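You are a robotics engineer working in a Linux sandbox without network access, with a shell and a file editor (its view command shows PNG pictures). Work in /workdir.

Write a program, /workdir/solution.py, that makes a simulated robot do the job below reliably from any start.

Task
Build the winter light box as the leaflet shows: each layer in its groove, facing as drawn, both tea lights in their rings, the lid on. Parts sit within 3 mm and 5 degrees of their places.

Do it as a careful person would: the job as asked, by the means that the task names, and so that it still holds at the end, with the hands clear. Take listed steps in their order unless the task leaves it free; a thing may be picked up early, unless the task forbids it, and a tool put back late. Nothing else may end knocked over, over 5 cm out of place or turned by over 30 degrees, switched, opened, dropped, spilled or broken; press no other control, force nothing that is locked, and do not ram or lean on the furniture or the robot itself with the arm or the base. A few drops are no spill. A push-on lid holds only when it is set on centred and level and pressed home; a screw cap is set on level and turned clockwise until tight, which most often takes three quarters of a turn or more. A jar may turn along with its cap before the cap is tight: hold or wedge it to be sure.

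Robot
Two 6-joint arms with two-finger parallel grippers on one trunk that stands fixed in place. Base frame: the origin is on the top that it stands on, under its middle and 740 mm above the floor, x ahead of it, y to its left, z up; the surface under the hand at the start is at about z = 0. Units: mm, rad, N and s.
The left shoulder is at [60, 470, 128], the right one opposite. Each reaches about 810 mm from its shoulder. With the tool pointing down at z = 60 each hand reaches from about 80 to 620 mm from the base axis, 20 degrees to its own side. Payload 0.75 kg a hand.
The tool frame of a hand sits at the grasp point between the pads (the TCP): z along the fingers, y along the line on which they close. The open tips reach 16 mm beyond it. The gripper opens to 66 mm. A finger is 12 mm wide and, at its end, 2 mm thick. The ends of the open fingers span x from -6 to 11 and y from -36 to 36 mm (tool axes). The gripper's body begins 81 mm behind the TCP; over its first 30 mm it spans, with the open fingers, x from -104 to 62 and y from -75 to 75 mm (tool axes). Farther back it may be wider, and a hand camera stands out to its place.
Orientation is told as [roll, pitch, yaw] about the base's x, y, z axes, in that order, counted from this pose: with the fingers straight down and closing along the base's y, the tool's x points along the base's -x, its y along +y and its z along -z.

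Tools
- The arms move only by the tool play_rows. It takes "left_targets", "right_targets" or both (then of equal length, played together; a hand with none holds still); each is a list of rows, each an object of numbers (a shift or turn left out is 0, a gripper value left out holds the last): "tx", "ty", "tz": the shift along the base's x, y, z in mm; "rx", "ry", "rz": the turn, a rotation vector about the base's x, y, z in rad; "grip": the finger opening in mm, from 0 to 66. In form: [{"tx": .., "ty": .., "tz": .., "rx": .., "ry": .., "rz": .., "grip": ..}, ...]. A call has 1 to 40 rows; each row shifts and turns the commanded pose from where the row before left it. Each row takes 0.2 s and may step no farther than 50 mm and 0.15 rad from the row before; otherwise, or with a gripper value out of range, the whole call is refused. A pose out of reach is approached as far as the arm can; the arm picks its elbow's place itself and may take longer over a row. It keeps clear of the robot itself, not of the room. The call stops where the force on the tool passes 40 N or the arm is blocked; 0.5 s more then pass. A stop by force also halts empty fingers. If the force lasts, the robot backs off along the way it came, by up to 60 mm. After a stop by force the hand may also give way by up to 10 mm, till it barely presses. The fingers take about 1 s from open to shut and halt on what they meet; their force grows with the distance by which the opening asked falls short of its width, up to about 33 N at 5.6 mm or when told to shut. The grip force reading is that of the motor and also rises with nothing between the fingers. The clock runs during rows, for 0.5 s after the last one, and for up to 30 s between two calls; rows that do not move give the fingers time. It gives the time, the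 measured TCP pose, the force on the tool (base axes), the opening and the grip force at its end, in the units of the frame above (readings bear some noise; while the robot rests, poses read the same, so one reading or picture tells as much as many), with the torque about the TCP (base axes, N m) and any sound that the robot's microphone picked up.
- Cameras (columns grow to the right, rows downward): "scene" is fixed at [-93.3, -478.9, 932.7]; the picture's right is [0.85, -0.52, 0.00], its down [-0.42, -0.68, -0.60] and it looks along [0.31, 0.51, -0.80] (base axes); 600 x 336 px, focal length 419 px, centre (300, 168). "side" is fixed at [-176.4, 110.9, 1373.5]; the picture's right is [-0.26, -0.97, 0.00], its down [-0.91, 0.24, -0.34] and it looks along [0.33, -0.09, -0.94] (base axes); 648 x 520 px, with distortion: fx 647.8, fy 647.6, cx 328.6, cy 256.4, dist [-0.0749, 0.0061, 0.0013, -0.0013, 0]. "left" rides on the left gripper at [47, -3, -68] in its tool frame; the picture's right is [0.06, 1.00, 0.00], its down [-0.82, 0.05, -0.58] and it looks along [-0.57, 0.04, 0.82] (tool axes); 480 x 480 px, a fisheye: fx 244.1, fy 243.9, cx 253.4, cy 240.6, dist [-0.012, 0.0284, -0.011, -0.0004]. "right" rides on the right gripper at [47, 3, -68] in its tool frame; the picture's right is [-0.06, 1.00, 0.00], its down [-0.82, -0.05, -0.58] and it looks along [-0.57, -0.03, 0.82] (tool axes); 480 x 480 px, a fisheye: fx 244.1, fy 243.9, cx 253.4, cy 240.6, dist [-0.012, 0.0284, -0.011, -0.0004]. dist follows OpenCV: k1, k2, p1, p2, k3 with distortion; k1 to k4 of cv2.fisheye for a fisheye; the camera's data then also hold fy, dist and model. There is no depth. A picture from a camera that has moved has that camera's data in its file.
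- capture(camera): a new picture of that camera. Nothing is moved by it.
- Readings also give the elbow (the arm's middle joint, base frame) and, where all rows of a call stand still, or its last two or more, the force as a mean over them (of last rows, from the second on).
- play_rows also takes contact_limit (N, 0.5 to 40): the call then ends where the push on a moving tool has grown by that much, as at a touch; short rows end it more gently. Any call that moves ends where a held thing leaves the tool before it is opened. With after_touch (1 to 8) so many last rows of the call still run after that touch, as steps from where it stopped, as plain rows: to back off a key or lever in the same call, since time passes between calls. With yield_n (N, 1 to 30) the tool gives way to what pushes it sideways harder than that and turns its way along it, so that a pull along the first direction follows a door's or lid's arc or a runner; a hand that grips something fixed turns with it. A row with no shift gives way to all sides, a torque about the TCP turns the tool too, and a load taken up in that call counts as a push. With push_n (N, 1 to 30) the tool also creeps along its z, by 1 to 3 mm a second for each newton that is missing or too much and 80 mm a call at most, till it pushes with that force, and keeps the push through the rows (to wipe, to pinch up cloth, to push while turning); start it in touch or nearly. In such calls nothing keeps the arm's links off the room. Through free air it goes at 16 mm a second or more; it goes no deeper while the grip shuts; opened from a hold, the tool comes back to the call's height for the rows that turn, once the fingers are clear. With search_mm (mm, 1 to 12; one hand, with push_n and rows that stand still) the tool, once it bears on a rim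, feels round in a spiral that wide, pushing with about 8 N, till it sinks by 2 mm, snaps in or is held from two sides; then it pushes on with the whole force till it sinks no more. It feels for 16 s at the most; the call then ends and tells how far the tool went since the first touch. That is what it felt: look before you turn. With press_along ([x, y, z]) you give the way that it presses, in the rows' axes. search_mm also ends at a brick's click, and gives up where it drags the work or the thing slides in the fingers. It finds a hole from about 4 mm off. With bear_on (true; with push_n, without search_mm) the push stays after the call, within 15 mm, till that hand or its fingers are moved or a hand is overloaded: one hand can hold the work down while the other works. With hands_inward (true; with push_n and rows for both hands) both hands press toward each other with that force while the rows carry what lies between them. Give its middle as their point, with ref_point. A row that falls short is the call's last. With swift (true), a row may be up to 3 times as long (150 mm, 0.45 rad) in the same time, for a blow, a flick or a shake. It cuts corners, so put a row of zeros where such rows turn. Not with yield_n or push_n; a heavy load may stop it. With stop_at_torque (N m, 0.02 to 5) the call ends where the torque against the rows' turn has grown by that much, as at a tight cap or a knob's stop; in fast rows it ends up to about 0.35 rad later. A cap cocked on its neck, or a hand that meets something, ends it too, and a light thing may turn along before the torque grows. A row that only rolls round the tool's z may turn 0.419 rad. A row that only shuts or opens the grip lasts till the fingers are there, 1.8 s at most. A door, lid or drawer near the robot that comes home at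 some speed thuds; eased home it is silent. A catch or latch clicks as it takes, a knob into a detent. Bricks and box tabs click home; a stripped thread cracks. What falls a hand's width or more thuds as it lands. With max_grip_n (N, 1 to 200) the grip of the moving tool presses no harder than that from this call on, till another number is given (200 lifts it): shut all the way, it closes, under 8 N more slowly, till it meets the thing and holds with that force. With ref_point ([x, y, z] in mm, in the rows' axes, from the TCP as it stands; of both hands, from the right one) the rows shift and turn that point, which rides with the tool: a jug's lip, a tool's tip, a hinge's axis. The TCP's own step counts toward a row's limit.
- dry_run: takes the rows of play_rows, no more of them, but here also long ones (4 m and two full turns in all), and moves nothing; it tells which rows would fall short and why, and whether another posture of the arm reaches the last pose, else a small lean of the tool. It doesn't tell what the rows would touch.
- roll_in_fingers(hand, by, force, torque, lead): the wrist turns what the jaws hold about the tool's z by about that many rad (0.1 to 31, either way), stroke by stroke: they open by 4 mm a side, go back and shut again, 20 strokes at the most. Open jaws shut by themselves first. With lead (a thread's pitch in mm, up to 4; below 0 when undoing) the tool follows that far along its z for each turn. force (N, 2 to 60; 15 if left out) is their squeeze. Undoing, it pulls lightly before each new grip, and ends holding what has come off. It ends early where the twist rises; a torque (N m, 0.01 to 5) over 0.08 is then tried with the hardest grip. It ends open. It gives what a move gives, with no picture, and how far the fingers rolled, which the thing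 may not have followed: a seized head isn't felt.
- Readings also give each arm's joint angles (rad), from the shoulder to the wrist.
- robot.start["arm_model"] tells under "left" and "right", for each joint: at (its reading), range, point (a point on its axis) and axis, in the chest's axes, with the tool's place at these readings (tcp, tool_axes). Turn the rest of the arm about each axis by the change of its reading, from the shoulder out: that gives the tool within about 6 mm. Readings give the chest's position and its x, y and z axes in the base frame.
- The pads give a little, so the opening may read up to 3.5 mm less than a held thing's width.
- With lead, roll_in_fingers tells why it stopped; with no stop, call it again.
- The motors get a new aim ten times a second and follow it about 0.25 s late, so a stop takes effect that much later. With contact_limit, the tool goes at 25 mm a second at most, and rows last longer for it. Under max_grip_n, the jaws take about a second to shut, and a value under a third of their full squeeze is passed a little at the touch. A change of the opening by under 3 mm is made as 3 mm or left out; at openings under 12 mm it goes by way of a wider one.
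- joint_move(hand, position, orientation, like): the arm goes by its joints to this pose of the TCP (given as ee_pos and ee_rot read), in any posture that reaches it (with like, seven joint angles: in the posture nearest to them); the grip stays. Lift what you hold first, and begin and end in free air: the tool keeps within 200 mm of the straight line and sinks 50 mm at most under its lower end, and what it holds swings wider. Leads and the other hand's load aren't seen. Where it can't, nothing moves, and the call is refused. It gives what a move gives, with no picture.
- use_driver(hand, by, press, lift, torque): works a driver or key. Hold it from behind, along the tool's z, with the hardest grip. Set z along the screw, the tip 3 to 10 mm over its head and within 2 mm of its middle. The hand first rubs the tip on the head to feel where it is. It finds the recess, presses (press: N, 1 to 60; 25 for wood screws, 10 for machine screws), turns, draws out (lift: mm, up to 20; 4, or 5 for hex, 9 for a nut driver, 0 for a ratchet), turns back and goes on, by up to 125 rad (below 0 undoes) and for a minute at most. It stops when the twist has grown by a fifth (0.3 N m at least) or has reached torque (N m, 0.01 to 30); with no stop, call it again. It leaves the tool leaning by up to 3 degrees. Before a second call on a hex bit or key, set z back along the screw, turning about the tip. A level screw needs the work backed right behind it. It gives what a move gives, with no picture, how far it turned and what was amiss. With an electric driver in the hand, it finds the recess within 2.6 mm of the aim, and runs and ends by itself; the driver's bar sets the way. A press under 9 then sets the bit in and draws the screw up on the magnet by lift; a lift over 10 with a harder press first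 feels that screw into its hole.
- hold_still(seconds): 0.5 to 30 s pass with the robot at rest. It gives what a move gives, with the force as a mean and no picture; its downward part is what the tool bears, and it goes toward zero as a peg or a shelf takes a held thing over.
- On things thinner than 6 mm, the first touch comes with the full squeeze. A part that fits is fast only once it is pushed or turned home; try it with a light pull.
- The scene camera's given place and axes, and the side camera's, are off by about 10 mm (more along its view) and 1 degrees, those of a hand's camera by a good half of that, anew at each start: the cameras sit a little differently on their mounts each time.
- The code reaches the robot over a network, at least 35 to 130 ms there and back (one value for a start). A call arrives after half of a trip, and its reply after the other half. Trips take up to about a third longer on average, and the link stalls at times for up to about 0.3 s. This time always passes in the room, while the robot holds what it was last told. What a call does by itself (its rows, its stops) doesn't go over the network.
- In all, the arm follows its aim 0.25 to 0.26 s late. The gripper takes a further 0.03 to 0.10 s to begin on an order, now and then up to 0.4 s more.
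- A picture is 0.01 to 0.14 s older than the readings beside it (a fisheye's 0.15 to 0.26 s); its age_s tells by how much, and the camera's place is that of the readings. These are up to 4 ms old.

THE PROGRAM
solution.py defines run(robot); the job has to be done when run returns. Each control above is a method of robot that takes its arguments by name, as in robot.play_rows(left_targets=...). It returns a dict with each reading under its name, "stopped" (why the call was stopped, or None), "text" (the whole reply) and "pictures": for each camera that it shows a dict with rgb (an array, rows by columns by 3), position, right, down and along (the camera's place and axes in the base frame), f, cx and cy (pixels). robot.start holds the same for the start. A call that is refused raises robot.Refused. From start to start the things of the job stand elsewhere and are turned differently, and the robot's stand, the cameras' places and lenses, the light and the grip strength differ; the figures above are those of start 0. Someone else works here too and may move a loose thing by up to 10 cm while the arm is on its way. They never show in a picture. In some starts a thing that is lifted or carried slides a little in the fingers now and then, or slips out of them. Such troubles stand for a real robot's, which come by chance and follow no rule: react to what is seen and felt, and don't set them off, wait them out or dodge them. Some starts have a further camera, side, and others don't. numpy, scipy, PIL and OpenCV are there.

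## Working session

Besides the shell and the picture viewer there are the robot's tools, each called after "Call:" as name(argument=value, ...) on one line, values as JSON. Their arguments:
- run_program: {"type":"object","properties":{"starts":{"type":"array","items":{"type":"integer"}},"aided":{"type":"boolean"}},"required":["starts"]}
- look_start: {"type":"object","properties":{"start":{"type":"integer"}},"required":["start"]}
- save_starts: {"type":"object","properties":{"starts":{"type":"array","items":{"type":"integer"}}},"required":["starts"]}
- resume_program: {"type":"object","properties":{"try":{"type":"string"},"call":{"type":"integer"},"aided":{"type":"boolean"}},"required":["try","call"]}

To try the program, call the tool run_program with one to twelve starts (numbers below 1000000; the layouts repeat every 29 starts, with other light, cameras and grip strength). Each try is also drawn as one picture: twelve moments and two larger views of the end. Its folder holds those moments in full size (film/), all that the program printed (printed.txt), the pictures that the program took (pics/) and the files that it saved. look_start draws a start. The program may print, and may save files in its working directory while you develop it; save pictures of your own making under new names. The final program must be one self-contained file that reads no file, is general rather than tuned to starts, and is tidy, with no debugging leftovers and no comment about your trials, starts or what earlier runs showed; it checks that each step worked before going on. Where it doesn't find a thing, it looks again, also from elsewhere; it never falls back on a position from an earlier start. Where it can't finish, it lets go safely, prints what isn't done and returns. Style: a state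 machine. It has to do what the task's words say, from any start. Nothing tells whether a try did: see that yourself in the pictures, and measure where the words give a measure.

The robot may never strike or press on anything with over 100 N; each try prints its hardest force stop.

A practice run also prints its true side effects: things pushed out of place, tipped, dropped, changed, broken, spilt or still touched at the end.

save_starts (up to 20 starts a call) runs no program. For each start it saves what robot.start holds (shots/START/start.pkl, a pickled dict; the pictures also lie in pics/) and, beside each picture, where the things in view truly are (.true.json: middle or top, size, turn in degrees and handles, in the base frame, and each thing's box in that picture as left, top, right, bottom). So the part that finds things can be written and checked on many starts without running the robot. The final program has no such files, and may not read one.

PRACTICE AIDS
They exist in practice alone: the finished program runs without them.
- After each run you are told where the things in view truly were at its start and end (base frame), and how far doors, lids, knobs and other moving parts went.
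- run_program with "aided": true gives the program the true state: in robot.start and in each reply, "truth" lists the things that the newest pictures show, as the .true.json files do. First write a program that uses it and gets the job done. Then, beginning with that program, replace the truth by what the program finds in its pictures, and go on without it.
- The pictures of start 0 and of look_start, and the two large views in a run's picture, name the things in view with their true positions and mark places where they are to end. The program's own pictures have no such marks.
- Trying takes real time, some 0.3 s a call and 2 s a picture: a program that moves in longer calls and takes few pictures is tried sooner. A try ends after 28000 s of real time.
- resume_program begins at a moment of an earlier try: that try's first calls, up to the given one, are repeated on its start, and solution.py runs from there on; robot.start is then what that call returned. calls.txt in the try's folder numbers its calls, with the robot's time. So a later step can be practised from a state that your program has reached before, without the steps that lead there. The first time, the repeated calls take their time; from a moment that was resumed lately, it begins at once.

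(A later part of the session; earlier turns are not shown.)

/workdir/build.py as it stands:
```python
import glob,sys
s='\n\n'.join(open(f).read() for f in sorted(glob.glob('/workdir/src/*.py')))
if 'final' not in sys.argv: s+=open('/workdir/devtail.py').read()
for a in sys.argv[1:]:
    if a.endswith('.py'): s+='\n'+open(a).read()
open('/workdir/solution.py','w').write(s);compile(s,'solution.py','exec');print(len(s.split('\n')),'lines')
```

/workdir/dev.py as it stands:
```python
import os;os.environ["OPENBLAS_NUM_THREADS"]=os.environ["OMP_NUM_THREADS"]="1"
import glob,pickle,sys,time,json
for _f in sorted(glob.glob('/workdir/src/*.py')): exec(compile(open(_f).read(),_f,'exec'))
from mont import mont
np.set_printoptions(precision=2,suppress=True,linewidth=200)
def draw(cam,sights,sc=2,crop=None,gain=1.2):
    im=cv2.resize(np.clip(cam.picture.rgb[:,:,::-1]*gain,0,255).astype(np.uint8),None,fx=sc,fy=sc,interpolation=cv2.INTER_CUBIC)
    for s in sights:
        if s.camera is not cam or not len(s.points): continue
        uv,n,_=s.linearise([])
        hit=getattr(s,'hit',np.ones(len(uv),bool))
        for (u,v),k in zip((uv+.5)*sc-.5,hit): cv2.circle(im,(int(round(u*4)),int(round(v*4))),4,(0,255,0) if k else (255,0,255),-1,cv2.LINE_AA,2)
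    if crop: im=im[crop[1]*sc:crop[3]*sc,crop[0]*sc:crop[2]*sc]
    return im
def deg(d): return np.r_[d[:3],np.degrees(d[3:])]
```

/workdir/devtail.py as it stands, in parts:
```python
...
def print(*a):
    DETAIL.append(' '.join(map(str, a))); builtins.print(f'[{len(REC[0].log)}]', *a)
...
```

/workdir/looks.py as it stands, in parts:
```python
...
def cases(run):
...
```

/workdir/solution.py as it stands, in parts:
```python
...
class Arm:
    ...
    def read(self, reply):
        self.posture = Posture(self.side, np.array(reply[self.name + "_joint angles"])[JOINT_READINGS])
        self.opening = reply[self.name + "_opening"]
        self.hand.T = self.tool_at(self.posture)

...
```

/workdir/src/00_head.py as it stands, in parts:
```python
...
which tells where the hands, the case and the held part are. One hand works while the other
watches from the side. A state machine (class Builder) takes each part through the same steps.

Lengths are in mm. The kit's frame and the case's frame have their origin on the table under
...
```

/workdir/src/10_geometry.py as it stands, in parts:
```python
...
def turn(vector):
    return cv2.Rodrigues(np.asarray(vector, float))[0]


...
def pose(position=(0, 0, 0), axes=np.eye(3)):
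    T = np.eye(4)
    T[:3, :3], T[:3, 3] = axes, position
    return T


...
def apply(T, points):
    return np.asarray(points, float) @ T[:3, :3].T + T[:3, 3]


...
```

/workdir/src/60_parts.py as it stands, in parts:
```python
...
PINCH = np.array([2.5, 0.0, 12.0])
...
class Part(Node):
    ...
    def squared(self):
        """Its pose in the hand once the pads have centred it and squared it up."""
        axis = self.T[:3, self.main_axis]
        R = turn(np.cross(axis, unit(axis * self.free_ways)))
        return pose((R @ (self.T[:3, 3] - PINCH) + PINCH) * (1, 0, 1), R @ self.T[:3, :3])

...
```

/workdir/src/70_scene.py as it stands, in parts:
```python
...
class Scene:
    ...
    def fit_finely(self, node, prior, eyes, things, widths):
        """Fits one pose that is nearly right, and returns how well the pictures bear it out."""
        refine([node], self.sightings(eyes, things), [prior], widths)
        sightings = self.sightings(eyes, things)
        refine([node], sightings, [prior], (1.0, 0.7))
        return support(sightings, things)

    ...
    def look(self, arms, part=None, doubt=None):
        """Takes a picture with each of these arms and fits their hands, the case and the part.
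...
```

```bash
cd /workdir && cat > t40.py <<'EOF'
from looks import *
for run in sys.argv[1:]:
    for c,setup in cases(run):
        if c['part'] is None or c['part']>1 or c['parts'][c['part']][1] not in('left','right'): continue
        sc,arms,part,doubt=setup();prior=part.T
        try: s0=sc.look(arms,part,doubt)
        except Setback: continue
        def tell(T):
            b=apply(T,[0,0,0])-PINCH;ax=T[:3,2];return '%5.1f %4.1f %4.1f a%5.1f %4.1f'%(*b,math.degrees(math.atan2(ax[0],-ax[2])),math.degrees(math.asin(ax[1])))
        out=f'{run} {c["n"]} {"".join(a.name[0] for a in arms):2} {tell(part.T)} {s0:.2f} |'
        sq=part.squared()
        for tilt in (-10,-5,5,10):
            part.T=pose(PINCH,turn(Y*math.radians(tilt)))@pose(-PINCH)@sq;part.cov=doubt*4
            s=sc.fit_finely(part,prior,sc.eyes,[part],(1.5,1.0))
            out+=f' {tell(part.T)} {s:.2f} |'
        print(out,flush=True)
EOF
python t40.py 23/299 23/290 23/302
```

```text
23/299 26 l    5.7 -0.1 12.7 a-23.7  0.2 0.80 |   5.7 -0.1 12.6 a-23.6  0.1 0.79 |   5.7 -0.2 12.7 a-23.7  0.3 0.82 |   5.7 -0.1 12.7 a-23.7  0.2 0.80 |   5.8 -0.1 12.6 a-24.3  0.2 0.66 |
23/299 29 l    5.6  0.0 12.8 a-23.5  0.1 0.79 |   5.6  0.0 12.8 a-23.6  0.1 0.80 |   5.6  0.0 12.9 a-23.6  0.2 0.79 |   5.6  0.0 12.8 a-23.5  0.1 0.80 |   5.6  0.0 12.8 a-23.5  0.1 0.80 |
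23/299 32 lr   5.8  0.1 12.5 a-23.6 -0.1 0.81 |   5.8  0.1 12.5 a-23.6 -0.1 0.82 |   5.8  0.1 12.5 a-23.6 -0.1 0.83 |   5.8  0.1 12.5 a-23.6 -0.1 0.83 |   5.8  0.1 12.5 a-23.6 -0.1 0.82 |
23/299 35 lr   5.9 -0.1 12.5 a-24.1  0.5 0.83 |   5.9 -0.1 12.6 a-24.1  0.5 0.84 |   5.9 -0.1 12.6 a-24.1  0.5 0.84 |   5.9 -0.1 12.6 a-24.1  0.5 0.84 |   5.9 -0.1 12.6 a-24.2  0.5 0.83 |
23/299 38 lr   6.1 -0.2 12.4 a-24.2  0.7 0.68 |   6.3 -0.2 12.2 a-24.0  0.7 0.65 |   6.1 -0.1 12.5 a-24.1  0.7 0.68 |   6.0 -0.1 12.6 a-24.1  0.6 0.68 |   5.8 -0.2 12.8 a-24.1  0.8 0.67 |
23/299 56 l    0.2 -0.0 10.1 a -1.5  0.3 0.82 |   0.2 -0.0 10.0 a  0.5  0.3 0.77 |   0.2 -0.0 10.1 a -1.7  0.4 0.82 |   0.2 -0.0 10.1 a -1.6  0.2 0.81 |   0.2 -0.0 10.1 a -1.6  0.2 0.82 |
23/299 60 l    0.2  0.1 11.3 a  0.2  0.1 0.76 |   0.3  0.1 11.2 a  0.1  0.1 0.78 |   0.2  0.1 11.4 a  0.3 -0.0 0.76 |   0.2  0.1 11.3 a  0.2  0.1 0.79 |   0.2  0.1 11.3 a  0.2  0.1 0.79 |
23/299 63 lr   0.3  0.0 11.4 a -0.1  0.2 0.78 |   0.1 -0.1 11.4 a  2.7  1.2 0.65 |   0.3  0.0 11.4 a -0.1  0.2 0.78 |   0.3  0.0 11.4 a -0.1  0.2 0.78 |   0.3  0.0 11.4 a -0.2  0.3 0.78 |
23/299 66 lr   0.2 -0.0 11.4 a -0.1  0.3 0.68 |  -0.0 -0.1 11.6 a  3.2  1.7 0.57 |   0.2  0.0 11.4 a  0.0  0.2 0.70 |   0.2  0.0 11.4 a -0.1  0.3 0.70 |   0.3 -0.0 11.4 a -0.1  0.4 0.73 |
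23/299 69 lr   0.4  0.1 11.2 a -0.3  0.2 0.77 |   0.1 -0.0 11.4 a  2.1  1.2 0.62 |   0.4  0.1 11.3 a -0.3  0.2 0.75 |   0.4  0.0 11.3 a -0.3  0.2 0.77 |   0.4  0.0 11.2 a -0.3  0.3 0.77 |
23/299 72 lr   0.2  0.0 11.2 a  1.2  0.3 0.79 |  -0.2  0.1 11.1 a  8.7 -0.0 0.56 |   0.2  0.0 11.2 a  1.2  0.3 0.79 |   0.2  0.0 11.2 a  1.2  0.3 0.79 |   0.2  0.0 11.2 a  1.2  0.3 0.80 |
23/299 76 lr   0.0 -0.0 11.3 a  1.8  0.3 0.74 |  -0.2  0.1 11.3 a  5.6 -1.1 0.51 |   0.0 -0.0 11.3 a  1.9  0.4 0.72 |   0.0 -0.0 11.3 a  1.8  0.3 0.71 |   0.0 -0.0 11.3 a  1.8  0.3 0.72 |
23/299 79 lr   0.1  0.0 11.2 a  1.6  0.3 0.82 |  -0.2  0.1 11.0 a  8.6  0.1 0.56 |   0.1  0.0 11.2 a  1.7  0.3 0.80 |   0.1  0.0 11.2 a  1.7  0.3 0.81 |   0.1  0.0 11.2 a  1.7  0.4 0.81 |
23/299 82 lr  -0.0 -0.0 11.2 a  2.7  0.3 0.72 |  -0.4  0.0 11.2 a  8.6  0.4 0.61 |  -0.0  0.0 11.2 a  2.7  0.3 0.74 |  -0.1  0.0 11.2 a  2.8  0.3 0.68 |  -0.0  0.0 11.2 a  2.7  0.4 0.71 |
23/299 86 lr  -0.1  0.0 11.3 a  3.0  0.4 0.73 |  -0.3 -0.2 11.0 a  8.8  1.7 0.56 |  -0.1  0.0 11.3 a  3.1  0.3 0.75 |  -0.1  0.0 11.3 a  3.0  0.4 0.75 |  -0.1 -0.0 11.2 a  3.0  0.5 0.76 |
23/299 89 lr  -0.1 -0.0 11.3 a  3.2  0.4 0.76 |  -0.4  0.1 11.1 a  9.4  0.4 0.57 |  -0.1  0.0 11.2 a  3.2  0.3 0.75 |  -0.1 -0.0 11.3 a  3.2  0.4 0.74 |  -0.1 -0.0 11.3 a  3.2  0.4 0.74 |
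23/299 94 l   -0.3  0.3 11.2 a  4.3 -0.1 0.73 |  -0.3 -0.0 10.8 a  8.2  1.5 0.59 |  -0.3  0.2 11.2 a  4.3  0.0 0.76 |  -0.4  0.3 11.2 a  4.4 -0.1 0.79 |  -0.4  0.3 11.2 a  4.4 -0.1 0.77 |
23/299 97 lr  -0.2  0.1 11.1 a  3.9  0.2 0.77 |  -0.5 -0.1 11.1 a  8.4  0.6 0.57 |  -0.2  0.1 11.1 a  3.9  0.2 0.77 |  -0.2  0.1 11.1 a  3.9  0.2 0.76 |  -0.2  0.1 11.1 a  3.9  0.1 0.77 |
23/299 100 lr  -0.2  0.0 11.3 a  3.9  0.3 0.75 |  -0.5  0.0 11.1 a  9.3 -0.3 0.53 |  -0.2  0.0 11.2 a  3.9  0.4 0.77 |  -0.2  0.0 11.3 a  3.9  0.3 0.77 |  -0.2  0.0 11.3 a  3.8  0.4 0.74 |
23/299 103 lr  -0.2  0.2 11.3 a  4.0  0.0 0.70 |  -0.5  0.2 11.2 a  8.9 -0.1 0.56 |  -0.2  0.2 11.3 a  3.9 -0.0 0.70 |  -0.2  0.2 11.3 a  4.0  0.0 0.72 |  -0.2  0.2 11.3 a  4.0 -0.0 0.72 |
23/299 106 lr  -0.1  0.1 11.1 a  3.8  0.2 0.69 |  -0.3 -0.0 11.1 a  7.3  1.7 0.58 |  -0.1  0.1 11.1 a  3.8  0.2 0.69 |  -0.1  0.2 11.2 a  3.8  0.1 0.70 |  -0.2  0.1 11.2 a  3.8  0.1 0.70 |
23/299 109 lr  -0.2  0.1 11.3 a  4.0  0.1 0.69 |  -0.5 -0.1 11.2 a  9.3  0.9 0.52 |  -0.2  0.1 11.2 a  4.0  0.1 0.68 |  -0.2  0.2 11.2 a  3.9  0.1 0.70 |  -0.2  0.2 11.2 a  4.0  0.1 0.67 |
23/299 112 lr  -0.2  0.1 11.3 a  4.1  0.2 0.71 |  -0.5  0.0 11.0 a 10.0  0.1 0.52 |  -0.2  0.0 11.2 a  4.0  0.3 0.71 |  -0.2  0.1 11.2 a  4.0  0.3 0.70 |  -0.2  0.0 11.2 a  4.0  0.3 0.69 |
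23/299 115 lr  -0.3  0.1 11.2 a  4.6  0.1 0.68 |  -0.7 -0.0 11.0 a 10.3  0.5 0.51 |  -0.3  0.1 11.2 a  4.6  0.2 0.73 |  -0.4  0.1 11.3 a  4.8  0.2 0.71 |  -0.3  0.1 11.2 a  4.7  0.2 0.70 |
23/299 119 lr  -0.3  0.1 11.1 a  4.5  0.3 0.73 |  -0.6  0.1 11.0 a 10.2  0.5 0.53 |  -0.3  0.1 11.1 a  4.6  0.2 0.69 |  -0.3  0.1 11.1 a  4.6  0.3 0.69 |  -0.3  0.1 11.1 a  4.5  0.3 0.73 |
23/299 122 lr  -0.2  0.1 11.1 a  4.4  0.2 0.66 |  -0.4  0.1 10.6 a 12.2  0.0 0.58 |  -0.2  0.1 11.1 a  4.4  0.1 0.67 |  -0.2  0.1 11.1 a  4.5  0.1 0.69 |  -0.2  0.1 11.1 a  4.3  0.3 0.70 |
23/299 125 lr  -0.8 -0.0 10.8 a  9.6  0.8 0.68 |  -0.9  0.4 10.2 a 14.8 -2.9 0.50 |  -0.8 -0.0 10.8 a  9.7  0.6 0.68 |  -0.8  0.0 10.8 a  9.5  0.6 0.65 |  -0.8  0.0 10.8 a  9.5  0.6 0.69 |
23/299 128 lr  -1.5 -0.2 10.4 a 16.0  1.4 0.80 |  -1.1  0.6  9.1 a 20.7 -2.9 0.58 |  -1.5 -0.2 10.4 a 16.1  1.7 0.78 |  -1.5 -0.2 10.4 a 16.2  1.7 0.76 |  -0.6  0.1  9.9 a 13.8  0.4 0.63 |
23/299 131 lr  -1.8 -0.1 10.6 a 16.6  1.3 0.76 |  -2.4  0.4 10.8 a 18.6 -1.0 0.70 |  -1.8 -0.0 10.5 a 16.8  0.9 0.74 |  -1.8 -0.0 10.6 a 16.5  1.1 0.72 |  -1.7 -0.1 10.5 a 16.2  1.6 0.74 |
23/299 134 lr  -1.9 -0.1 10.7 a 16.5  1.4 0.77 |  -2.5  0.2 10.9 a 18.6 -0.2 0.72 |  -1.8 -0.3 10.6 a 16.4  1.7 0.76 |  -1.9 -0.2 10.7 a 16.4  1.5 0.74 |  -1.8 -0.2 10.7 a 16.4  1.5 0.75 |
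23/290 24 l   -3.3  0.0 11.6 a 12.9  0.9 0.90 |  -3.2  0.0 11.6 a 13.0  0.8 0.91 |  -3.3  0.0 11.6 a 12.9  0.9 0.89 |  -3.3  0.1 11.6 a 13.0  0.7 0.88 |  -3.2 -0.0 11.6 a 12.9  0.9 0.87 |
23/290 27 l   -3.3 -0.0 11.7 a 13.0  0.9 0.86 |  -3.3 -0.1 11.7 a 12.9  1.1 0.84 |  -3.3 -0.1 11.7 a 13.1  1.0 0.84 |  -3.4 -0.0 11.7 a 13.1  0.9 0.90 |  -3.3 -0.0 11.7 a 13.1  0.9 0.89 |
23/290 29 l   -3.3 -0.0 11.9 a 12.1  1.1 0.85 |  -3.2 -0.0 11.6 a 13.5  0.4 0.80 |  -3.3 -0.1 11.9 a 12.1  1.2 0.83 |  -3.3 -0.0 11.9 a 12.1  1.1 0.85 |  -3.3 -0.1 11.9 a 12.0  1.2 0.88 |
23/290 31 l   -3.2 -0.1 11.7 a 12.5  1.1 0.86 |  -3.2  0.0 11.2 a 15.1 -0.6 0.77 |  -3.2 -0.1 11.7 a 12.4  1.1 0.88 |  -3.2 -0.1 11.7 a 12.4  1.1 0.87 |  -3.2 -0.1 11.7 a 12.3  1.1 0.84 |
23/290 33 l   -3.2 -0.0 11.9 a 11.9  1.1 0.85 |  -3.2 -0.0 11.7 a 12.8  0.7 0.84 |  -3.2 -0.0 11.9 a 12.1  1.0 0.82 |  -3.2 -0.0 11.8 a 12.2  1.0 0.82 |  -0.8 -0.0 10.0 a  9.7  1.2 0.71 |
23/290 35 l   -3.3 -0.1 11.6 a 13.4  1.1 0.84 |  -3.3  0.1 11.1 a 16.2 -0.9 0.76 |  -3.2  0.0 11.0 a 16.0 -0.8 0.79 |  -3.3 -0.1 11.6 a 13.6  0.9 0.85 |  -1.0  0.0  9.8 a 11.4  0.5 0.74 |
23/290 39 l   -3.5 -0.1 11.6 a 14.0  1.1 0.84 |  -3.4 -0.1 11.5 a 14.2  1.0 0.94 |  -3.5 -0.1 11.6 a 14.1  1.0 0.86 |  -3.4 -0.1 11.5 a 14.1  1.1 0.88 |  -3.5 -0.1 11.6 a 14.1  1.1 0.83 |
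23/290 41 l   -3.3 -0.1 11.5 a 13.8  1.0 0.86 |  -3.4  0.1 11.3 a 15.9 -0.9 0.75 |  -3.4 -0.0 11.5 a 14.4  0.2 0.82 |  -3.3 -0.1 11.6 a 13.9  0.9 0.93 |  -3.3 -0.1 11.6 a 14.0  0.8 0.89 |
23/290 43 l   -3.3 -0.1 11.5 a 13.6  1.0 0.86 |  -3.3  0.1 11.1 a 16.3 -1.0 0.72 |  -3.3 -0.1 11.5 a 13.8  0.9 0.88 |  -3.3 -0.1 11.6 a 13.7  0.9 0.90 |  -3.3 -0.1 11.5 a 13.8  1.0 0.89 |
23/290 45 l   -3.3 -0.1 11.6 a 13.7  0.9 0.91 |  -3.1  0.2 10.8 a 16.7 -1.4 0.68 |  -3.2 -0.1 11.4 a 13.8  0.7 0.86 |  -3.3 -0.1 11.6 a 13.7  0.9 0.88 |  -3.3 -0.1 11.6 a 13.8  0.8 0.89 |
23/290 47 l   -3.5 -0.0 11.7 a 13.7  0.7 0.86 |  -2.2  0.3 10.2 a 15.3 -0.9 0.72 |  -2.3  0.5 10.3 a 15.6 -1.4 0.76 |  -3.5  0.0 11.8 a 13.7  0.7 0.85 |  -3.5 -0.0 11.6 a 13.9  0.7 0.81 |
23/290 62 l   -0.3  0.1 12.7 a  0.5 -0.0 0.87 |  -0.4  0.1 12.8 a  0.3 -0.0 0.85 |  -0.4  0.1 12.8 a  0.6  0.0 0.87 |  -0.4  0.1 12.8 a  0.6  0.0 0.87 |  -0.4  0.1 12.8 a  0.5 -0.0 0.87 |
23/290 65 l   -0.6  0.2 15.1 a  0.7 -0.3 0.86 |  -0.6  0.2 15.1 a  0.6 -0.4 0.89 |  -0.6  0.2 15.1 a  0.6 -0.3 0.89 |  -0.6  0.2 15.1 a  0.7 -0.3 0.88 |  -0.6  0.2 15.1 a  0.8 -0.3 0.89 |
23/290 67 l   -0.4  0.1 15.0 a  0.2  0.1 0.89 |  -0.4  0.1 15.0 a  0.2  0.0 0.90 |  -0.4  0.1 15.0 a  0.2  0.0 0.90 |  -0.4  0.1 15.0 a  0.2  0.0 0.88 |  -0.4  0.1 15.0 a  0.2  0.0 0.88 |
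23/290 69 l   -0.2  0.1 17.5 a  1.7 -0.2 0.83 |  -0.3  0.2 17.6 a  1.8 -0.3 0.85 |  -0.3  0.2 17.6 a  1.8 -0.2 0.83 |  -0.3  0.2 17.6 a  1.8 -0.2 0.86 |  -0.3  0.2 17.6 a  1.8 -0.2 0.84 |
23/290 71 l   -0.4  0.2 17.7 a  1.9 -0.3 0.87 |  -0.4  0.2 17.7 a  1.9 -0.3 0.85 |  -0.4  0.2 17.8 a  1.9 -0.3 0.86 |  -0.4  0.2 17.7 a  1.9 -0.3 0.87 |  -0.4  0.2 17.7 a  1.8 -0.3 0.85 |
23/290 73 l   -0.5  0.1 17.7 a  2.0 -0.2 0.90 |  -0.5  0.1 17.7 a  2.0 -0.1 0.89 |  -0.5  0.1 17.7 a  2.0 -0.2 0.91 |  -0.5  0.1 17.7 a  2.0 -0.2 0.90 |  -0.4  0.1 17.7 a  1.8 -0.1 0.90 |
23/290 75 l   -0.5  0.2 17.7 a  2.0 -0.2 0.90 |  -0.5  0.1 17.7 a  1.9 -0.0 0.90 |  -0.5  0.2 17.7 a  1.9 -0.2 0.91 |  -0.5  0.2 17.7 a  2.0 -0.2 0.91 |  -0.4  0.1 17.7 a  1.9 -0.2 0.91 |
23/290 77 l   -0.5  0.1 17.9 a  1.9 -0.1 0.90 |  -0.5  0.1 17.9 a  2.0 -0.1 0.88 |  -0.5  0.1 17.9 a  1.9 -0.1 0.89 |  -0.5  0.1 17.8 a  1.9 -0.0 0.91 |   1.9 -0.2 15.5 a -1.7  0.9 0.78 |
23/290 79 l   -0.6  0.2 17.8 a  2.2 -0.3 0.86 |  -0.6  0.2 17.8 a  2.2 -0.3 0.87 |  -0.6  0.2 17.8 a  2.2 -0.3 0.85 |  -0.6  0.2 17.8 a  2.2 -0.3 0.85 |  -0.6  0.2 17.8 a  2.2 -0.3 0.87 |
23/302 24 l   -0.6  0.1 12.5 a  0.9 -0.4 0.75 |  -0.6  0.1 12.4 a  0.9 -0.4 0.77 |  -0.6  0.1 12.5 a  0.8 -0.4 0.72 |  -0.6  0.1 12.5 a  0.8 -0.4 0.72 |  -0.6  0.1 12.5 a  0.9 -0.5 0.73 |
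23/302 27 l   -0.8  0.1 12.9 a  0.0 -0.3 0.78 |  -0.9  0.1 12.9 a  0.1 -0.3 0.80 |  -0.9  0.1 12.9 a  0.1 -0.2 0.76 |  -0.8  0.1 12.9 a  0.1 -0.3 0.79 |  -0.9  0.1 12.9 a  0.1 -0.3 0.78 |
23/302 30 lr  -0.6  0.1 12.7 a -0.4 -0.1 0.81 |  -0.6  0.1 12.7 a -0.5 -0.1 0.84 |  -0.6  0.1 12.7 a -0.5 -0.1 0.86 |  -0.6  0.1 12.7 a -0.4 -0.1 0.86 |  -0.7  0.1 12.7 a -0.4 -0.1 0.86 |
23/302 33 lr  -0.6  0.1 12.7 a -0.5 -0.1 0.85 |  -0.6  0.0 12.7 a -0.4 -0.0 0.87 |  -0.6  0.0 12.7 a -0.4 -0.0 0.87 |  -0.6  0.1 12.7 a -0.5 -0.1 0.86 |  -0.6  0.1 12.7 a -0.5 -0.1 0.86 |
23/302 36 lr  -0.6  0.1 12.6 a -0.4 -0.1 0.88 |  -0.6  0.1 12.6 a -0.5 -0.1 0.89 |  -0.6  0.1 12.6 a -0.5 -0.1 0.89 |  -0.6  0.1 12.7 a -0.4 -0.1 0.90 |  -0.6  0.1 12.6 a -0.4 -0.1 0.89 |
23/302 39 lr  -0.6  0.1 12.7 a -0.4 -0.1 0.91 |  -0.6  0.1 12.7 a -0.4 -0.1 0.91 |  -0.6  0.1 12.7 a -0.4 -0.1 0.92 |  -0.6  0.1 12.7 a -0.5 -0.1 0.91 |  -0.6  0.1 12.7 a -0.5 -0.1 0.91 |
23/302 42 lr  -0.5  0.0 12.6 a -0.5  0.0 0.85 |  -0.5  0.1 12.5 a -0.4 -0.2 0.84 |  -0.5  0.0 12.6 a -0.4  0.0 0.85 |  -0.5  0.0 12.6 a -0.4 -0.0 0.86 |  -0.5  0.0 12.6 a -0.5  0.0 0.85 |
23/302 45 lr  -0.5  0.1 12.5 a  0.1 -0.2 0.85 |  -0.7  0.0 12.4 a  4.2  0.6 0.82 |  -0.5  0.1 12.5 a  0.2 -0.3 0.83 |  -0.5  0.1 12.5 a  0.2 -0.3 0.84 |  -0.5  0.1 12.5 a  0.2 -0.3 0.84 |
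23/302 49 lr  -0.7  0.1 12.6 a  0.4 -0.3 0.85 |  -0.7  0.2 12.6 a  0.3 -0.2 0.85 |  -0.7  0.2 12.6 a  0.3 -0.3 0.84 |  -0.7  0.2 12.6 a  0.2 -0.3 0.85 |  -0.7  0.2 12.6 a  0.3 -0.2 0.83 |
23/302 52 lr  -0.7  0.1 12.6 a  0.2  0.0 0.91 |  -0.6  0.1 12.6 a  0.2 -0.1 0.89 |  -0.6  0.1 12.6 a  0.1 -0.1 0.88 |  -0.6  0.1 12.6 a  0.1 -0.0 0.88 |  -0.6  0.1 12.6 a  0.1 -0.0 0.89 |
23/302 55 lr  -0.7  0.1 12.7 a  0.3 -0.1 0.89 |  -0.7  0.2 12.7 a  0.1 -0.3 0.87 |  -0.7  0.2 12.7 a  0.1 -0.2 0.86 |  -0.7  0.2 12.7 a  0.1 -0.3 0.86 |  -0.7  0.2 12.7 a  0.1 -0.2 0.87 |
23/302 58 lr  -0.9  0.3 12.7 a  1.0 -0.5 0.80 |  -1.1  0.1 12.5 a  6.1  1.0 0.74 |  -0.9  0.2 12.7 a  1.0 -0.4 0.83 |  -0.9  0.3 12.7 a  1.0 -0.5 0.81 |  -0.9  0.3 12.7 a  1.0 -0.5 0.80 |
23/302 77 l   -1.9  0.1 12.4 a  0.3 -0.1 0.91 |  -1.9  0.1 12.4 a  0.3 -0.0 0.89 |  -1.9  0.1 12.4 a  0.3 -0.1 0.90 |  -1.9  0.1 12.4 a  0.3 -0.1 0.91 |  -1.9  0.2 12.4 a  0.3 -0.1 0.92 |
23/302 81 l   -2.0  0.2 12.7 a -0.5 -0.2 0.86 |  -2.2  0.0 12.4 a  3.6  0.8 0.66 |  -2.0  0.2 12.6 a -0.6 -0.2 0.86 |  -2.0  0.2 12.7 a -0.5 -0.3 0.84 |  -2.0  0.2 12.7 a -0.5 -0.2 0.84 |
23/302 84 lr  -1.9  0.1 12.3 a -0.5 -0.0 0.76 |  -2.2 -0.0 12.5 a  3.5  1.3 0.63 |  -1.9  0.1 12.3 a -0.5 -0.1 0.75 |  -1.8  0.2 12.3 a -0.6 -0.1 0.77 |  -1.8  0.2 12.3 a -0.5 -0.1 0.77 |
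23/302 87 lr  -1.8  0.2 12.3 a -0.4 -0.1 0.77 |  -2.1  0.1 12.3 a  3.8  0.9 0.65 |  -1.8  0.2 12.3 a -0.5 -0.1 0.77 |  -1.8  0.2 12.3 a -0.5 -0.1 0.81 |  -1.8  0.2 12.3 a -0.5 -0.1 0.79 |
23/302 90 lr  -2.2  0.3 12.9 a -0.1 -0.2 0.71 |  -1.2 -0.1 11.3 a  4.5  1.1 0.51 |  -2.2  0.3 12.9 a -0.1 -0.2 0.67 |  -2.2  0.3 12.9 a -0.1 -0.3 0.69 |  -2.2  0.3 12.9 a -0.1 -0.3 0.71 |
```

```bash
cd /workdir && python - <<'EOF'
p='src/00_head.py';s=open(p).read()
a='''watches from the side. A state machine (class Builder) takes each part through the same steps.
'''
assert a in s
s=s.replace(a,a+'''The layers are told apart by colour and keep the facing that they have in their stands.
''')
open(p,'w').write(s)
EOF
cp -r src old/src_v7 && python build.py final && python -c "
import importlib.util as u;s=u.spec_from_file_location('s','solution.py');m=u.module_from_spec(s);s.loader.exec_module(m);print(m.run)" && grep -n "print(\|open(\|pickle\|import " solution.py && head -22 solution.py && tail -5 solution.py
```

```text
1744 lines
<function run at 0x7f7ecf1445e0>
11:import math
12:from collections import Counter
13:from contextlib import suppress
14:from enum import Enum, auto
15:from itertools import product
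17:import cv2
18:import numpy as np
19:from scipy.linalg import block_diag
20:from scipy.spatial.transform import Rotation
1528:                print(f"Setback in {state.name}: {trouble}")
1563:        print(f"The {self.part.name} is not to be found.")
1666:        print("The light box is built.")
1708:        print("Not done:", ", ".join(left) or "the last look at the box")
"""Builds the winter light box: two tea lights, seven layers and the lid.

The hand cameras do all the measuring. Wire models of the kit are fitted to their pictures,
which tells where the hands, the case and the held part are. One hand works while the other
watches from the side. A state machine (class Builder) takes each part through the same steps.
The layers are told apart by colour and keep the facing that they have in their stands.

Lengths are in mm. The kit's frame and the case's frame have their origin on the table under
the middle of the case, with x toward the leaflet.
"""
import math
from collections import Counter
from contextlib import suppress
from enum import Enum, auto
from itertools import product

import cv2
import numpy as np
from scipy.linalg import block_diag
from scipy.spatial.transform import Rotation

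BOARD_TOP, CASE_FLOOR, RING_TOP, CASE_TOP = 6.0, 13.4, 18.5, 107.0
        return stage.allows(self.miss(stage.T))


def run(robot):
    Builder(robot).run()
```

Call:
run_program(starts=[305,306,309,310,311,312,313,314,317,318])

```text
start 305: the program ran to its end; ended at 237 s after 80 calls; force stops 0; side effects: none; picture: runs/024_start305/film.png
truly, at the start (base frame, mm): red oval layer middle [278.0, -220.0, 52.0], turned -90.0 degrees; white snowman layer middle [178.0, 180.0, 52.0], turned -90.0 degrees; brown cottage layer middle [328.0, 180.0, 52.0], turned -90.0 degrees; green fir layer middle [228.0, -220.0, 52.0], turned -90.0 degrees; teal hill layer middle [228.0, 180.0, 52.0], turned -90.0 degrees; purple mountain layer middle [328.0, -220.0, 52.0], turned -90.0 degrees; blue sky layer middle [278.0, 180.0, 52.0], turned -90.0 degrees; battery tea light middle [218.0, 283.0, 25.0], turned 178.0 degrees; battery tea light middle [380.0, 262.0, 22.0], turned -91.0 degrees; red case lid middle [105.0, -269.0, 24.0], turned -116.0 degrees; grooved case middle [175.0, -20.0, 57.0], turned -90.0 degrees; beige project board middle [218.0, -20.0, 11.0], turned -90.0 degrees; light box leaflet middle [486.0, -20.0, 133.0], turned -90.0 degrees
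truly, at the end (base frame, mm): red oval layer middle [278.0, -220.0, 52.0], turned -90.0 degrees; white snowman layer middle [178.0, 180.0, 52.0], turned -90.0 degrees; brown cottage layer middle [328.0, 180.0, 52.0], turned -90.0 degrees; green fir layer middle [228.0, -220.0, 52.0], turned -90.0 degrees; teal hill layer middle [228.0, 180.0, 52.0], turned -90.0 degrees; purple mountain layer middle [328.0, -220.0, 52.0], turned -90.0 degrees; blue sky layer middle [278.0, 180.0, 52.0], turned -90.0 degrees; battery tea light middle [230.0, 10.0, 33.0], turned 88.0 degrees; battery tea light middle [460.0, 248.0, 19.0], turned -99.0 degrees; red case lid middle [105.0, -269.0, 24.0], turned -117.0 degrees
Setback in APPROACH: the right tea light is not where it was
Setback in APPROACH: there is no way to take the right tea light to its place
Setback in APPROACH: there is no way to take the right tea light to its place
Setback in APPROACH: there is no way to take the right tea light to its place
Setback in APPROACH: there is no way to take the right tea light to its place
Setback in APPROACH: there is no way to take the right tea light to its place
Setback in APPROACH: there is no way to take the right tea light to its place
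Setback in APPROACH: there is no way to take the right tea light to its place
Setback in APPROACH: there is no way to take the right tea light to its place
Setback in APPROACH: there is no way to take the right tea light to its place
Setback in APPROACH: there is no way to take the right tea light to its place
Setback in APPROACH: there is no way to take the right tea light to its place
Setback in APPROACH: there is no way to take the right tea light to its place
Setback in APPROACH: there is no way to take the right tea light to its place
Setback in APPROACH: there is no way to take the right tea light to its place
Setback in APPROACH: there is no way to take the right tea light to its place
Setback in APPROACH: there is no way to take the right tea light to its place
Setback in APPROACH: there is no way to take the right tea light to its place
Setback in APPROACH: there is no way to take the right tea light to its place
Setback in APPROACH: there is no way to take the right tea light to its place
Not done: right tea light, blue layer, purple layer, teal layer, green layer, brown layer, white layer, red layer, lid

start 306: the program ran to its end; ended at 782 s after 510 calls; force stops 0; side effects: none; picture: runs/024_start306/film.png
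truly, at the start (base frame, mm): red oval layer middle [328.0, -170.0, 52.0], turned -90.0 degrees; white snowman layer middle [228.0, 230.0, 52.0], turned -90.0 degrees; brown cottage layer middle [378.0, 230.0, 52.0], turned -90.0 degrees; green fir layer middle [278.0, -170.0, 52.0], turned -90.0 degrees; teal hill layer middle [278.0, 230.0, 52.0], turned -90.0 degrees; purple mountain layer middle [378.0, -170.0, 52.0], turned -90.0 degrees; blue sky layer middle [328.0, 230.0, 52.0], turned -90.0 degrees; battery tea light middle [187.0, 232.0, 25.0], turned 125.0 degrees; battery tea light middle [204.0, 337.0, 25.0], turned 120.0 degrees; red case lid middle [182.0, -237.0, 24.0], turned -117.0 degrees
truly, at the end (base frame, mm): red oval layer middle [153.0, 25.0, 60.0], turned -90.0 degrees; white snowman layer middle [165.0, 26.0, 60.0], turned -90.0 degrees; brown cottage layer middle [179.0, 26.0, 60.0], turned -90.0 degrees; green fir layer middle [191.0, 25.0, 60.0], turned -90.0 degrees; teal hill layer middle [205.0, 25.0, 60.0], turned -90.0 degrees; purple mountain layer middle [217.0, 25.0, 60.0], turned -90.0 degrees; blue sky layer middle [231.0, 25.0, 60.0], turned -90.0 degrees; battery tea light middle [278.0, -9.0, 33.0], turned 19.0 degrees; battery tea light middle [278.0, 59.0, 33.0], turned 111.0 degrees; red case lid middle [192.0, 26.0, 115.0], turned -90.0 degrees; grooved case middle [224.0, 26.0, 57.0], turned -90.0 degrees; beige project board middle [268.0, 30.0, 11.0], turned -90.0 degrees
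Setback in INSERT: the left tea light has snagged
Setback in INSERT: the brown layer has snagged
Setback in APPROACH: the lid is not where it was
The light box is built.

start 309: the program ran to its end; ended at 752 s after 488 calls; force stops 0; side effects: none; picture: runs/024_start309/film.png
truly, at the start (base frame, mm): red oval layer middle [378.0, -170.0, 52.0], turned -90.0 degrees; white snowman layer middle [278.0, 230.0, 52.0], turned -90.0 degrees; brown cottage layer middle [428.0, 230.0, 52.0], turned -90.0 degrees; green fir layer middle [328.0, -170.0, 52.0], turned -90.0 degrees; teal hill layer middle [328.0, 230.0, 52.0], turned -90.0 degrees; purple mountain layer middle [428.0, -170.0, 52.0], turned -90.0 degrees; blue sky layer middle [378.0, 230.0, 52.0], turned -90.0 degrees; battery tea light middle [217.0, 314.0, 25.0], turned 100.0 degrees; battery tea light middle [174.0, 186.0, 25.0], turned -64.0 degrees; red case lid middle [169.0, -154.0, 24.0], turned -34.0 degrees; grooved case middle [275.0, 30.0, 57.0], turned -90.0 degrees; beige project board middle [318.0, 30.0, 11.0], turned -90.0 degrees; light box leaflet middle [586.0, 30.0, 133.0], turned -90.0 degrees
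truly, at the end (base frame, mm): red oval layer middle [203.0, 31.0, 60.0], turned -88.0 degrees; white snowman layer middle [216.0, 31.0, 60.0], turned -88.0 degrees; brown cottage layer middle [229.0, 31.0, 60.0], turned -88.0 degrees; green fir layer middle [242.0, 31.0, 60.0], turned -88.0 degrees; teal hill layer middle [255.0, 32.0, 60.0], turned -88.0 degrees; purple mountain layer middle [268.0, 32.0, 60.0], turned -88.0 degrees; blue sky layer middle [281.0, 33.0, 60.0], turned -88.0 degrees; battery tea light middle [327.0, 68.0, 33.0], turned 73.0 degrees; battery tea light middle [330.0, 1.0, 33.0], turned 14.0 degrees; red case lid middle [243.0, 32.0, 115.0], turned 92.0 degrees; grooved case middle [274.0, 33.0, 57.0], turned -88.0 degrees; beige project board middle [318.0, 30.0, 11.0], turned -90.0 degrees
Setback in INSERT: the green layer has snagged
The light box is built.

start 310: the program ran to its end; ended at 741 s after 501 calls; force stops 0; side effects: none; picture: runs/024_start310/film.png
truly, at the start (base frame, mm): red oval layer middle [328.0, -220.0, 52.0], turned -90.0 degrees; white snowman layer middle [228.0, 180.0, 52.0], turned -90.0 degrees; brown cottage layer middle [378.0, 180.0, 52.0], turned -90.0 degrees; green fir layer middle [278.0, -220.0, 52.0], turned -90.0 degrees; teal hill layer middle [278.0, 180.0, 52.0], turned -90.0 degrees; purple mountain layer middle [378.0, -220.0, 52.0], turned -90.0 degrees; blue sky layer middle [328.0, 180.0, 52.0], turned -90.0 degrees; battery tea light middle [119.0, 249.0, 25.0], turned 38.0 degrees; battery tea light middle [155.0, 90.0, 25.0], turned -21.0 degrees; red case lid middle [168.0, -241.0, 24.0], turned -104.0 degrees; grooved case middle [225.0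, -20.0, 57.0], turned -90.0 degrees; beige project board middle [268.0, -20.0, 11.0], turned -90.0 degrees; light box leaflet middle [536.0, -20.0, 133.0], turned -90.0 degrees
truly, at the end (base frame, mm): red oval layer middle [153.0, -11.0, 60.0], turned -91.0 degrees; white snowman layer middle [167.0, -10.0, 60.0], turned -91.0 degrees; brown cottage layer middle [179.0, -11.0, 60.0], turned -91.0 degrees; green fir layer middle [192.0, -11.0, 60.0], turned -91.0 degrees; teal hill layer middle [205.0, -12.0, 60.0], turned -91.0 degrees; purple mountain layer middle [218.0, -12.0, 60.0], turned -91.0 degrees; blue sky layer middle [231.0, -12.0, 60.0], turned -91.0 degrees; battery tea light middle [279.0, 21.0, 33.0], turned 36.0 degrees; battery tea light middle [277.0, -48.0, 33.0], turned -54.0 degrees; red case lid middle [193.0, -11.0, 115.0], turned -91.0 degrees; grooved case middle [224.0, -12.0, 57.0], turned -91.0 degrees; beige project board middle [268.0, -20.0, 11.0], turned -90.0 degrees; light box leaflet middle [536.0, -20.0, 133.0], turned -90.0 degrees
The light box is built.

start 311: the program ran to its end; ended at 711 s after 471 calls; force stops 0; side effects: none; picture: runs/024_start311/film.png
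truly, at the start (base frame, mm): red oval layer middle [428.0, -120.0, 52.0], turned -90.0 degrees; white snowman layer middle [328.0, 280.0, 52.0], turned -90.0 degrees; brown cottage layer middle [478.0, 280.0, 52.0], turned -90.0 degrees; green fir layer middle [378.0, -120.0, 52.0], turned -90.0 degrees; teal hill layer middle [378.0, 280.0, 52.0], turned -90.0 degrees; purple mountain layer middle [478.0, -120.0, 52.0], turned -90.0 degrees; blue sky layer middle [428.0, 280.0, 52.0], turned -90.0 degrees; battery tea light middle [209.0, 355.0, 23.0], turned 145.0 degrees; battery tea light middle [209.0, 266.0, 23.0], turned -100.0 degrees; red case lid middle [241.0, -120.0, 24.0], turned 18.0 degrees; grooved case middle [325.0, 80.0, 57.0], turned -90.0 degrees; beige project board middle [368.0, 80.0, 11.0], turned -90.0 degrees
truly, at the end (base frame, mm): red oval layer middle [252.0, 68.0, 60.0], turned -89.0 degrees; white snowman layer middle [265.0, 67.0, 60.0], turned -89.0 degrees; brown cottage layer middle [277.0, 68.0, 60.0], turned -89.0 degrees; green fir layer middle [290.0, 68.0, 60.0], turned -89.0 degrees; teal hill layer middle [304.0, 69.0, 60.0], turned -89.0 degrees; purple mountain layer middle [317.0, 69.0, 60.0], turned -89.0 degrees; blue sky layer middle [330.0, 69.0, 60.0], turned -89.0 degrees; battery tea light middle [376.0, 104.0, 33.0], turned -136.0 degrees; battery tea light middle [378.0, 35.0, 33.0], turned -42.0 degrees; red case lid middle [291.0, 69.0, 115.0], turned 91.0 degrees; grooved case middle [322.0, 69.0, 57.0], turned -89.0 degrees; beige project board middle [368.0, 80.0, 11.0], turned -90.0 degrees
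The light box is built.

start 312: the program ran to its end; ended at 766 s after 480 calls; force stops 0; side effects: none; picture: runs/024_start312/film.png
truly, at the start (base frame, mm): red oval layer middle [328.0, -220.0, 52.0], turned -90.0 degrees; white snowman layer middle [228.0, 180.0, 52.0], turned -90.0 degrees; brown cottage layer middle [378.0, 180.0, 52.0], turned -90.0 degrees; green fir layer middle [278.0, -220.0, 52.0], turned -90.0 degrees; teal hill layer middle [278.0, 180.0, 52.0], turned -90.0 degrees; purple mountain layer middle [378.0, -220.0, 52.0], turned -90.0 degrees; blue sky layer middle [328.0, 180.0, 52.0], turned -90.0 degrees; battery tea light middle [186.0, 252.0, 25.0], turned 78.0 degrees; battery tea light middle [189.0, 163.0, 25.0], turned 16.0 degrees; red case lid middle [128.0, -272.0, 24.0], turned -86.0 degrees; grooved case middle [225.0, -20.0, 57.0], turned -90.0 degrees; beige project board middle [268.0, -20.0, 11.0], turned -90.0 degrees; light box leaflet middle [533.0, -30.0, 133.0], turned -91.0 degrees
truly, at the end (base frame, mm): red oval layer middle [153.0, -11.0, 60.0], turned -92.0 degrees; white snowman layer middle [165.0, -12.0, 60.0], turned -92.0 degrees; brown cottage layer middle [178.0, -13.0, 60.0], turned -92.0 degrees; teal hill layer middle [205.0, -14.0, 60.0], turned -92.0 degrees; purple mountain layer middle [218.0, -14.0, 60.0], turned -92.0 degrees; blue sky layer middle [230.0, -15.0, 60.0], turned -92.0 degrees; battery tea light middle [278.0, 19.0, 33.0], turned 31.0 degrees; battery tea light middle [277.0, -50.0, 33.0], turned -90.0 degrees; red case lid middle [191.0, -13.0, 115.0], turned -92.0 degrees; grooved case middle [223.0, -14.0, 57.0], turned -92.0 degrees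; beige project board middle [268.0, -20.0, 11.0], turned -90.0 degrees; light box leaflet middle [533.0, -30.0, 133.0], turned -91.0 degrees
The light box is built.

start 313: the program ran to its end; ended at 846 s after 549 calls; force stops 0; side effects: none; picture: runs/024_start313/film.png
truly, at the start (base frame, mm): red oval layer middle [428.0, -220.0, 52.0], turned -90.0 degrees; white snowman layer middle [328.0, 180.0, 52.0], turned -90.0 degrees; brown cottage layer middle [478.0, 180.0, 52.0], turned -90.0 degrees; green fir layer middle [378.0, -220.0, 52.0], turned -90.0 degrees; teal hill layer middle [378.0, 180.0, 52.0], turned -90.0 degrees; purple mountain layer middle [478.0, -220.0, 52.0], turned -90.0 degrees; blue sky layer middle [428.0, 180.0, 52.0], turned -90.0 degrees; battery tea light middle [228.0, 240.0, 25.0], turned 103.0 degrees; battery tea light middle [245.0, 96.0, 25.0], turned 93.0 degrees; red case lid middle [284.0, -315.0, 24.0], turned -114.0 degrees; grooved case middle [325.0, -20.0, 57.0], turned -90.0 degrees; beige project board middle [368.0, -20.0, 11.0], turned -90.0 degrees; light box leaflet middle [632.0, -24.0, 133.0], turned -90.0 degrees
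truly, at the end (base frame, mm): red oval layer middle [263.0, -12.0, 60.0], turned -91.0 degrees; white snowman layer middle [276.0, -11.0, 60.0], turned -91.0 degrees; brown cottage layer middle [290.0, -12.0, 60.0], turned -91.0 degrees; teal hill layer middle [316.0, -13.0, 60.0], turned -91.0 degrees; purple mountain layer middle [329.0, -13.0, 60.0], turned -91.0 degrees; blue sky layer middle [342.0, -12.0, 60.0], turned -91.0 degrees; battery tea light middle [388.0, 21.0, 33.0], turned 148.0 degrees; battery tea light middle [387.0, -47.0, 33.0], turned 63.0 degrees; red case lid middle [303.0, -11.0, 115.0], turned -91.0 degrees; grooved case middle [334.0, -12.0, 57.0], turned -91.0 degrees; beige project board middle [368.0, -20.0, 11.0], turned -90.0 degrees
Setback in INSERT: the lid has snagged
Setback in INSERT: the lid has snagged
The light box is built.

start 314: the program ran to its end; ended at 779 s after 506 calls; force stops 0; side effects: none; picture: runs/024_start314/film.png
truly, at the start (base frame, mm): red oval layer middle [328.0, -220.0, 52.0], turned -90.0 degrees; white snowman layer middle [228.0, 180.0, 52.0], turned -90.0 degrees; brown cottage layer middle [378.0, 180.0, 52.0], turned -90.0 degrees; green fir layer middle [278.0, -220.0, 52.0], turned -90.0 degrees; teal hill layer middle [278.0, 180.0, 52.0], turned -90.0 degrees; purple mountain layer middle [378.0, -220.0, 52.0], turned -90.0 degrees; blue sky layer middle [328.0, 180.0, 52.0], turned -90.0 degrees; battery tea light middle [284.0, 287.0, 25.0], turned 5.0 degrees; battery tea light middle [187.0, 105.0, 25.0], turned 178.0 degrees; red case lid middle [109.0, -251.0, 24.0], turned -39.0 degrees; grooved case middle [225.0, -20.0, 57.0], turned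 -90.0 degrees; beige project board middle [268.0, -20.0, 11.0], turned -90.0 degrees; light box leaflet middle [532.0, -19.0, 133.0], turned -90.0 degrees
truly, at the end (base frame, mm): red oval layer middle [149.0, -26.0, 60.0], turned -89.0 degrees; white snowman layer middle [162.0, -25.0, 60.0], turned -90.0 degrees; brown cottage layer middle [175.0, -26.0, 60.0], turned -90.0 degrees; green fir layer middle [188.0, -26.0, 60.0], turned -90.0 degrees; teal hill layer middle [201.0, -25.0, 60.0], turned -90.0 degrees; purple mountain layer middle [214.0, -25.0, 60.0], turned -90.0 degrees; blue sky layer middle [227.0, -25.0, 60.0], turned -90.0 degrees; battery tea light middle [273.0, 10.0, 33.0], turned 20.0 degrees; battery tea light middle [275.0, -58.0, 33.0], turned 134.0 degrees; red case lid middle [188.0, -25.0, 115.0], turned -89.0 degrees; grooved case middle [220.0, -25.0, 57.0], turned -90.0 degrees; beige project board middle [268.0, -20.0, 11.0], turned -90.0 degrees; light box leaflet middle [532.0, -19.0, 133.0], turned -90.0 degrees
The light box is built.

start 317: the program ran to its end; ended at 779 s after 480 calls; force stops 0; side effects: none; picture: runs/024_start317/film.png
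truly, at the start (base frame, mm): red oval layer middle [428.0, -220.0, 52.0], turned -90.0 degrees; white snowman layer middle [328.0, 180.0, 52.0], turned -90.0 degrees; brown cottage layer middle [478.0, 180.0, 52.0], turned -90.0 degrees; green fir layer middle [378.0, -220.0, 52.0], turned -90.0 degrees; teal hill layer middle [378.0, 180.0, 52.0], turned -90.0 degrees; purple mountain layer middle [478.0, -220.0, 52.0], turned -90.0 degrees; blue sky layer middle [428.0, 180.0, 52.0], turned -90.0 degrees; battery tea light middle [263.0, 308.0, 25.0], turned 72.0 degrees; battery tea light middle [211.0, 149.0, 23.0], turned -100.0 degrees; red case lid middle [290.0, -304.0, 24.0], turned 101.0 degrees; grooved case middle [325.0, -20.0, 57.0], turned -90.0 degrees; beige project board middle [368.0, -20.0, 11.0], turned -90.0 degrees; light box leaflet middle [636.0, -20.0, 133.0], turned -90.0 degrees
truly, at the end (base frame, mm): red oval layer middle [252.0, -17.0, 60.0], turned -90.0 degrees; white snowman layer middle [265.0, -18.0, 60.0], turned -90.0 degrees; green fir layer middle [291.0, -19.0, 60.0], turned -90.0 degrees; teal hill layer middle [304.0, -18.0, 60.0], turned -90.0 degrees; purple mountain layer middle [317.0, -18.0, 60.0], turned -90.0 degrees; blue sky layer middle [329.0, -18.0, 60.0], turned -90.0 degrees; battery tea light middle [377.0, 16.0, 33.0], turned 99.0 degrees; battery tea light middle [377.0, -52.0, 33.0], turned -100.0 degrees; red case lid middle [290.0, -18.0, 115.0], turned 90.0 degrees; grooved case middle [323.0, -18.0, 57.0], turned -90.0 degrees; beige project board middle [368.0, -20.0, 11.0], turned -90.0 degrees
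Setback in APPROACH: the left tea light is not where it was
The light box is built.

start 318: the program ran to its end; ended at 764 s after 549 calls; force stops 0; side effects: none; picture: runs/024_start318/film.png
truly, at the start (base frame, mm): red oval layer middle [428.0, -170.0, 52.0], turned -90.0 degrees; white snowman layer middle [328.0, 230.0, 52.0], turned -90.0 degrees; brown cottage layer middle [478.0, 230.0, 52.0], turned -90.0 degrees; green fir layer middle [378.0, -170.0, 52.0], turned -90.0 degrees; teal hill layer middle [378.0, 230.0, 52.0], turned -90.0 degrees; purple mountain layer middle [478.0, -170.0, 52.0], turned -90.0 degrees; blue sky layer middle [428.0, 230.0, 52.0], turned -90.0 degrees; battery tea light middle [283.0, 342.0, 25.0], turned -29.0 degrees; battery tea light middle [206.0, 124.0, 22.0], turned 97.0 degrees; red case lid middle [252.0, -247.0, 23.0], turned 91.0 degrees; grooved case middle [325.0, 30.0, 57.0], turned -90.0 degrees; beige project board middle [368.0, 30.0, 11.0], turned -90.0 degrees; light box leaflet middle [635.0, 46.0, 133.0], turned -90.0 degrees
truly, at the end (base frame, mm): red oval layer middle [248.0, 14.0, 60.0], turned -88.0 degrees; white snowman layer middle [261.0, 15.0, 60.0], turned -88.0 degrees; brown cottage layer middle [274.0, 16.0, 60.0], turned -88.0 degrees; green fir layer middle [287.0, 15.0, 60.0], turned -88.0 degrees; teal hill layer middle [301.0, 16.0, 60.0], turned -88.0 degrees; purple mountain layer middle [313.0, 18.0, 60.0], turned -88.0 degrees; blue sky layer middle [326.0, 17.0, 60.0], turned -88.0 degrees; battery tea light middle [372.0, 53.0, 33.0], turned -65.0 degrees; battery tea light middle [374.0, -15.0, 33.0], turned 82.0 degrees; red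 case lid middle [287.0, 17.0, 115.0], turned 92.0 degrees; grooved case middle [319.0, 17.0, 57.0], turned -88.0 degrees; beige project board middle [368.0, 30.0, 11.0], turned -90.0 degrees
Setback in INSERT: the left tea light has snagged
Setback in INSERT: the right tea light has snagged
Setback in INSERT: the lid has snagged
The light box is built.
```

```bash
cd /workdir && cp solution.py old/solution_024.py && ls runs/024_start305 runs/024_start305/pics | head -70; cat runs/024_start305/calls.txt | cut -c1-120 | sed -n 36,60p
```

```text
runs/024_start305:
calls.txt
film
film.png
pics
printed.txt
solution.py

runs/024_start305/pics:
000_left.json
000_left.png
000_right.json
000_right.png
000_scene.json
000_scene.png
000_side.json
000_side.png
004_left.json
004_left.png
006_left.json
006_left.png
010_right.json
010_right.png
012_right.json
012_right.png
013_left.json
013_left.png
014_right.json
014_right.png
015_left.json
015_left.png
017_right.json
017_right.png
024_left.json
024_left.png
026_left.json
026_left.png
031_left.json
031_left.png
035_left.json
035_left.png
039_left.json
039_left.png
040_right.json
040_right.png
042_left.json
042_left.png
043_right.json
043_right.png
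046_left.json
046_left.png
047_right.json
047_right.png
052_left.json
052_left.png
053_right.json
053_right.png
063_left.json
063_left.png
070_left.json
070_left.png
072_left.json
072_left.png
076_right.json
076_right.png
078_right.json
078_right.png
079_left.json
079_left.png
080_right.json
36 66.9 s play_rows
37 67.0 s capture
38 67.1 s capture
39 68.9 s play_rows
40 71.2 s play_rows
41 73.2 s play_rows
42 73.2 s capture
43 73.3 s capture
44 80.6 s play_rows
45 82.0 s play_rows
46 84.6 s play_rows
47 93.2 s play_rows
48 96.4 s play_rows
49 98.7 s play_rows
50 98.8 s capture
51 101.2 s play_rows
52 132.8 s play_rows
53 141.1 s play_rows
54 143.8 s play_rows
55 143.9 s capture
56 145.7 s play_rows
57 145.8 s capture
58 151.6 s play_rows
59 153.2 s play_rows
60 153.3 s capture
```

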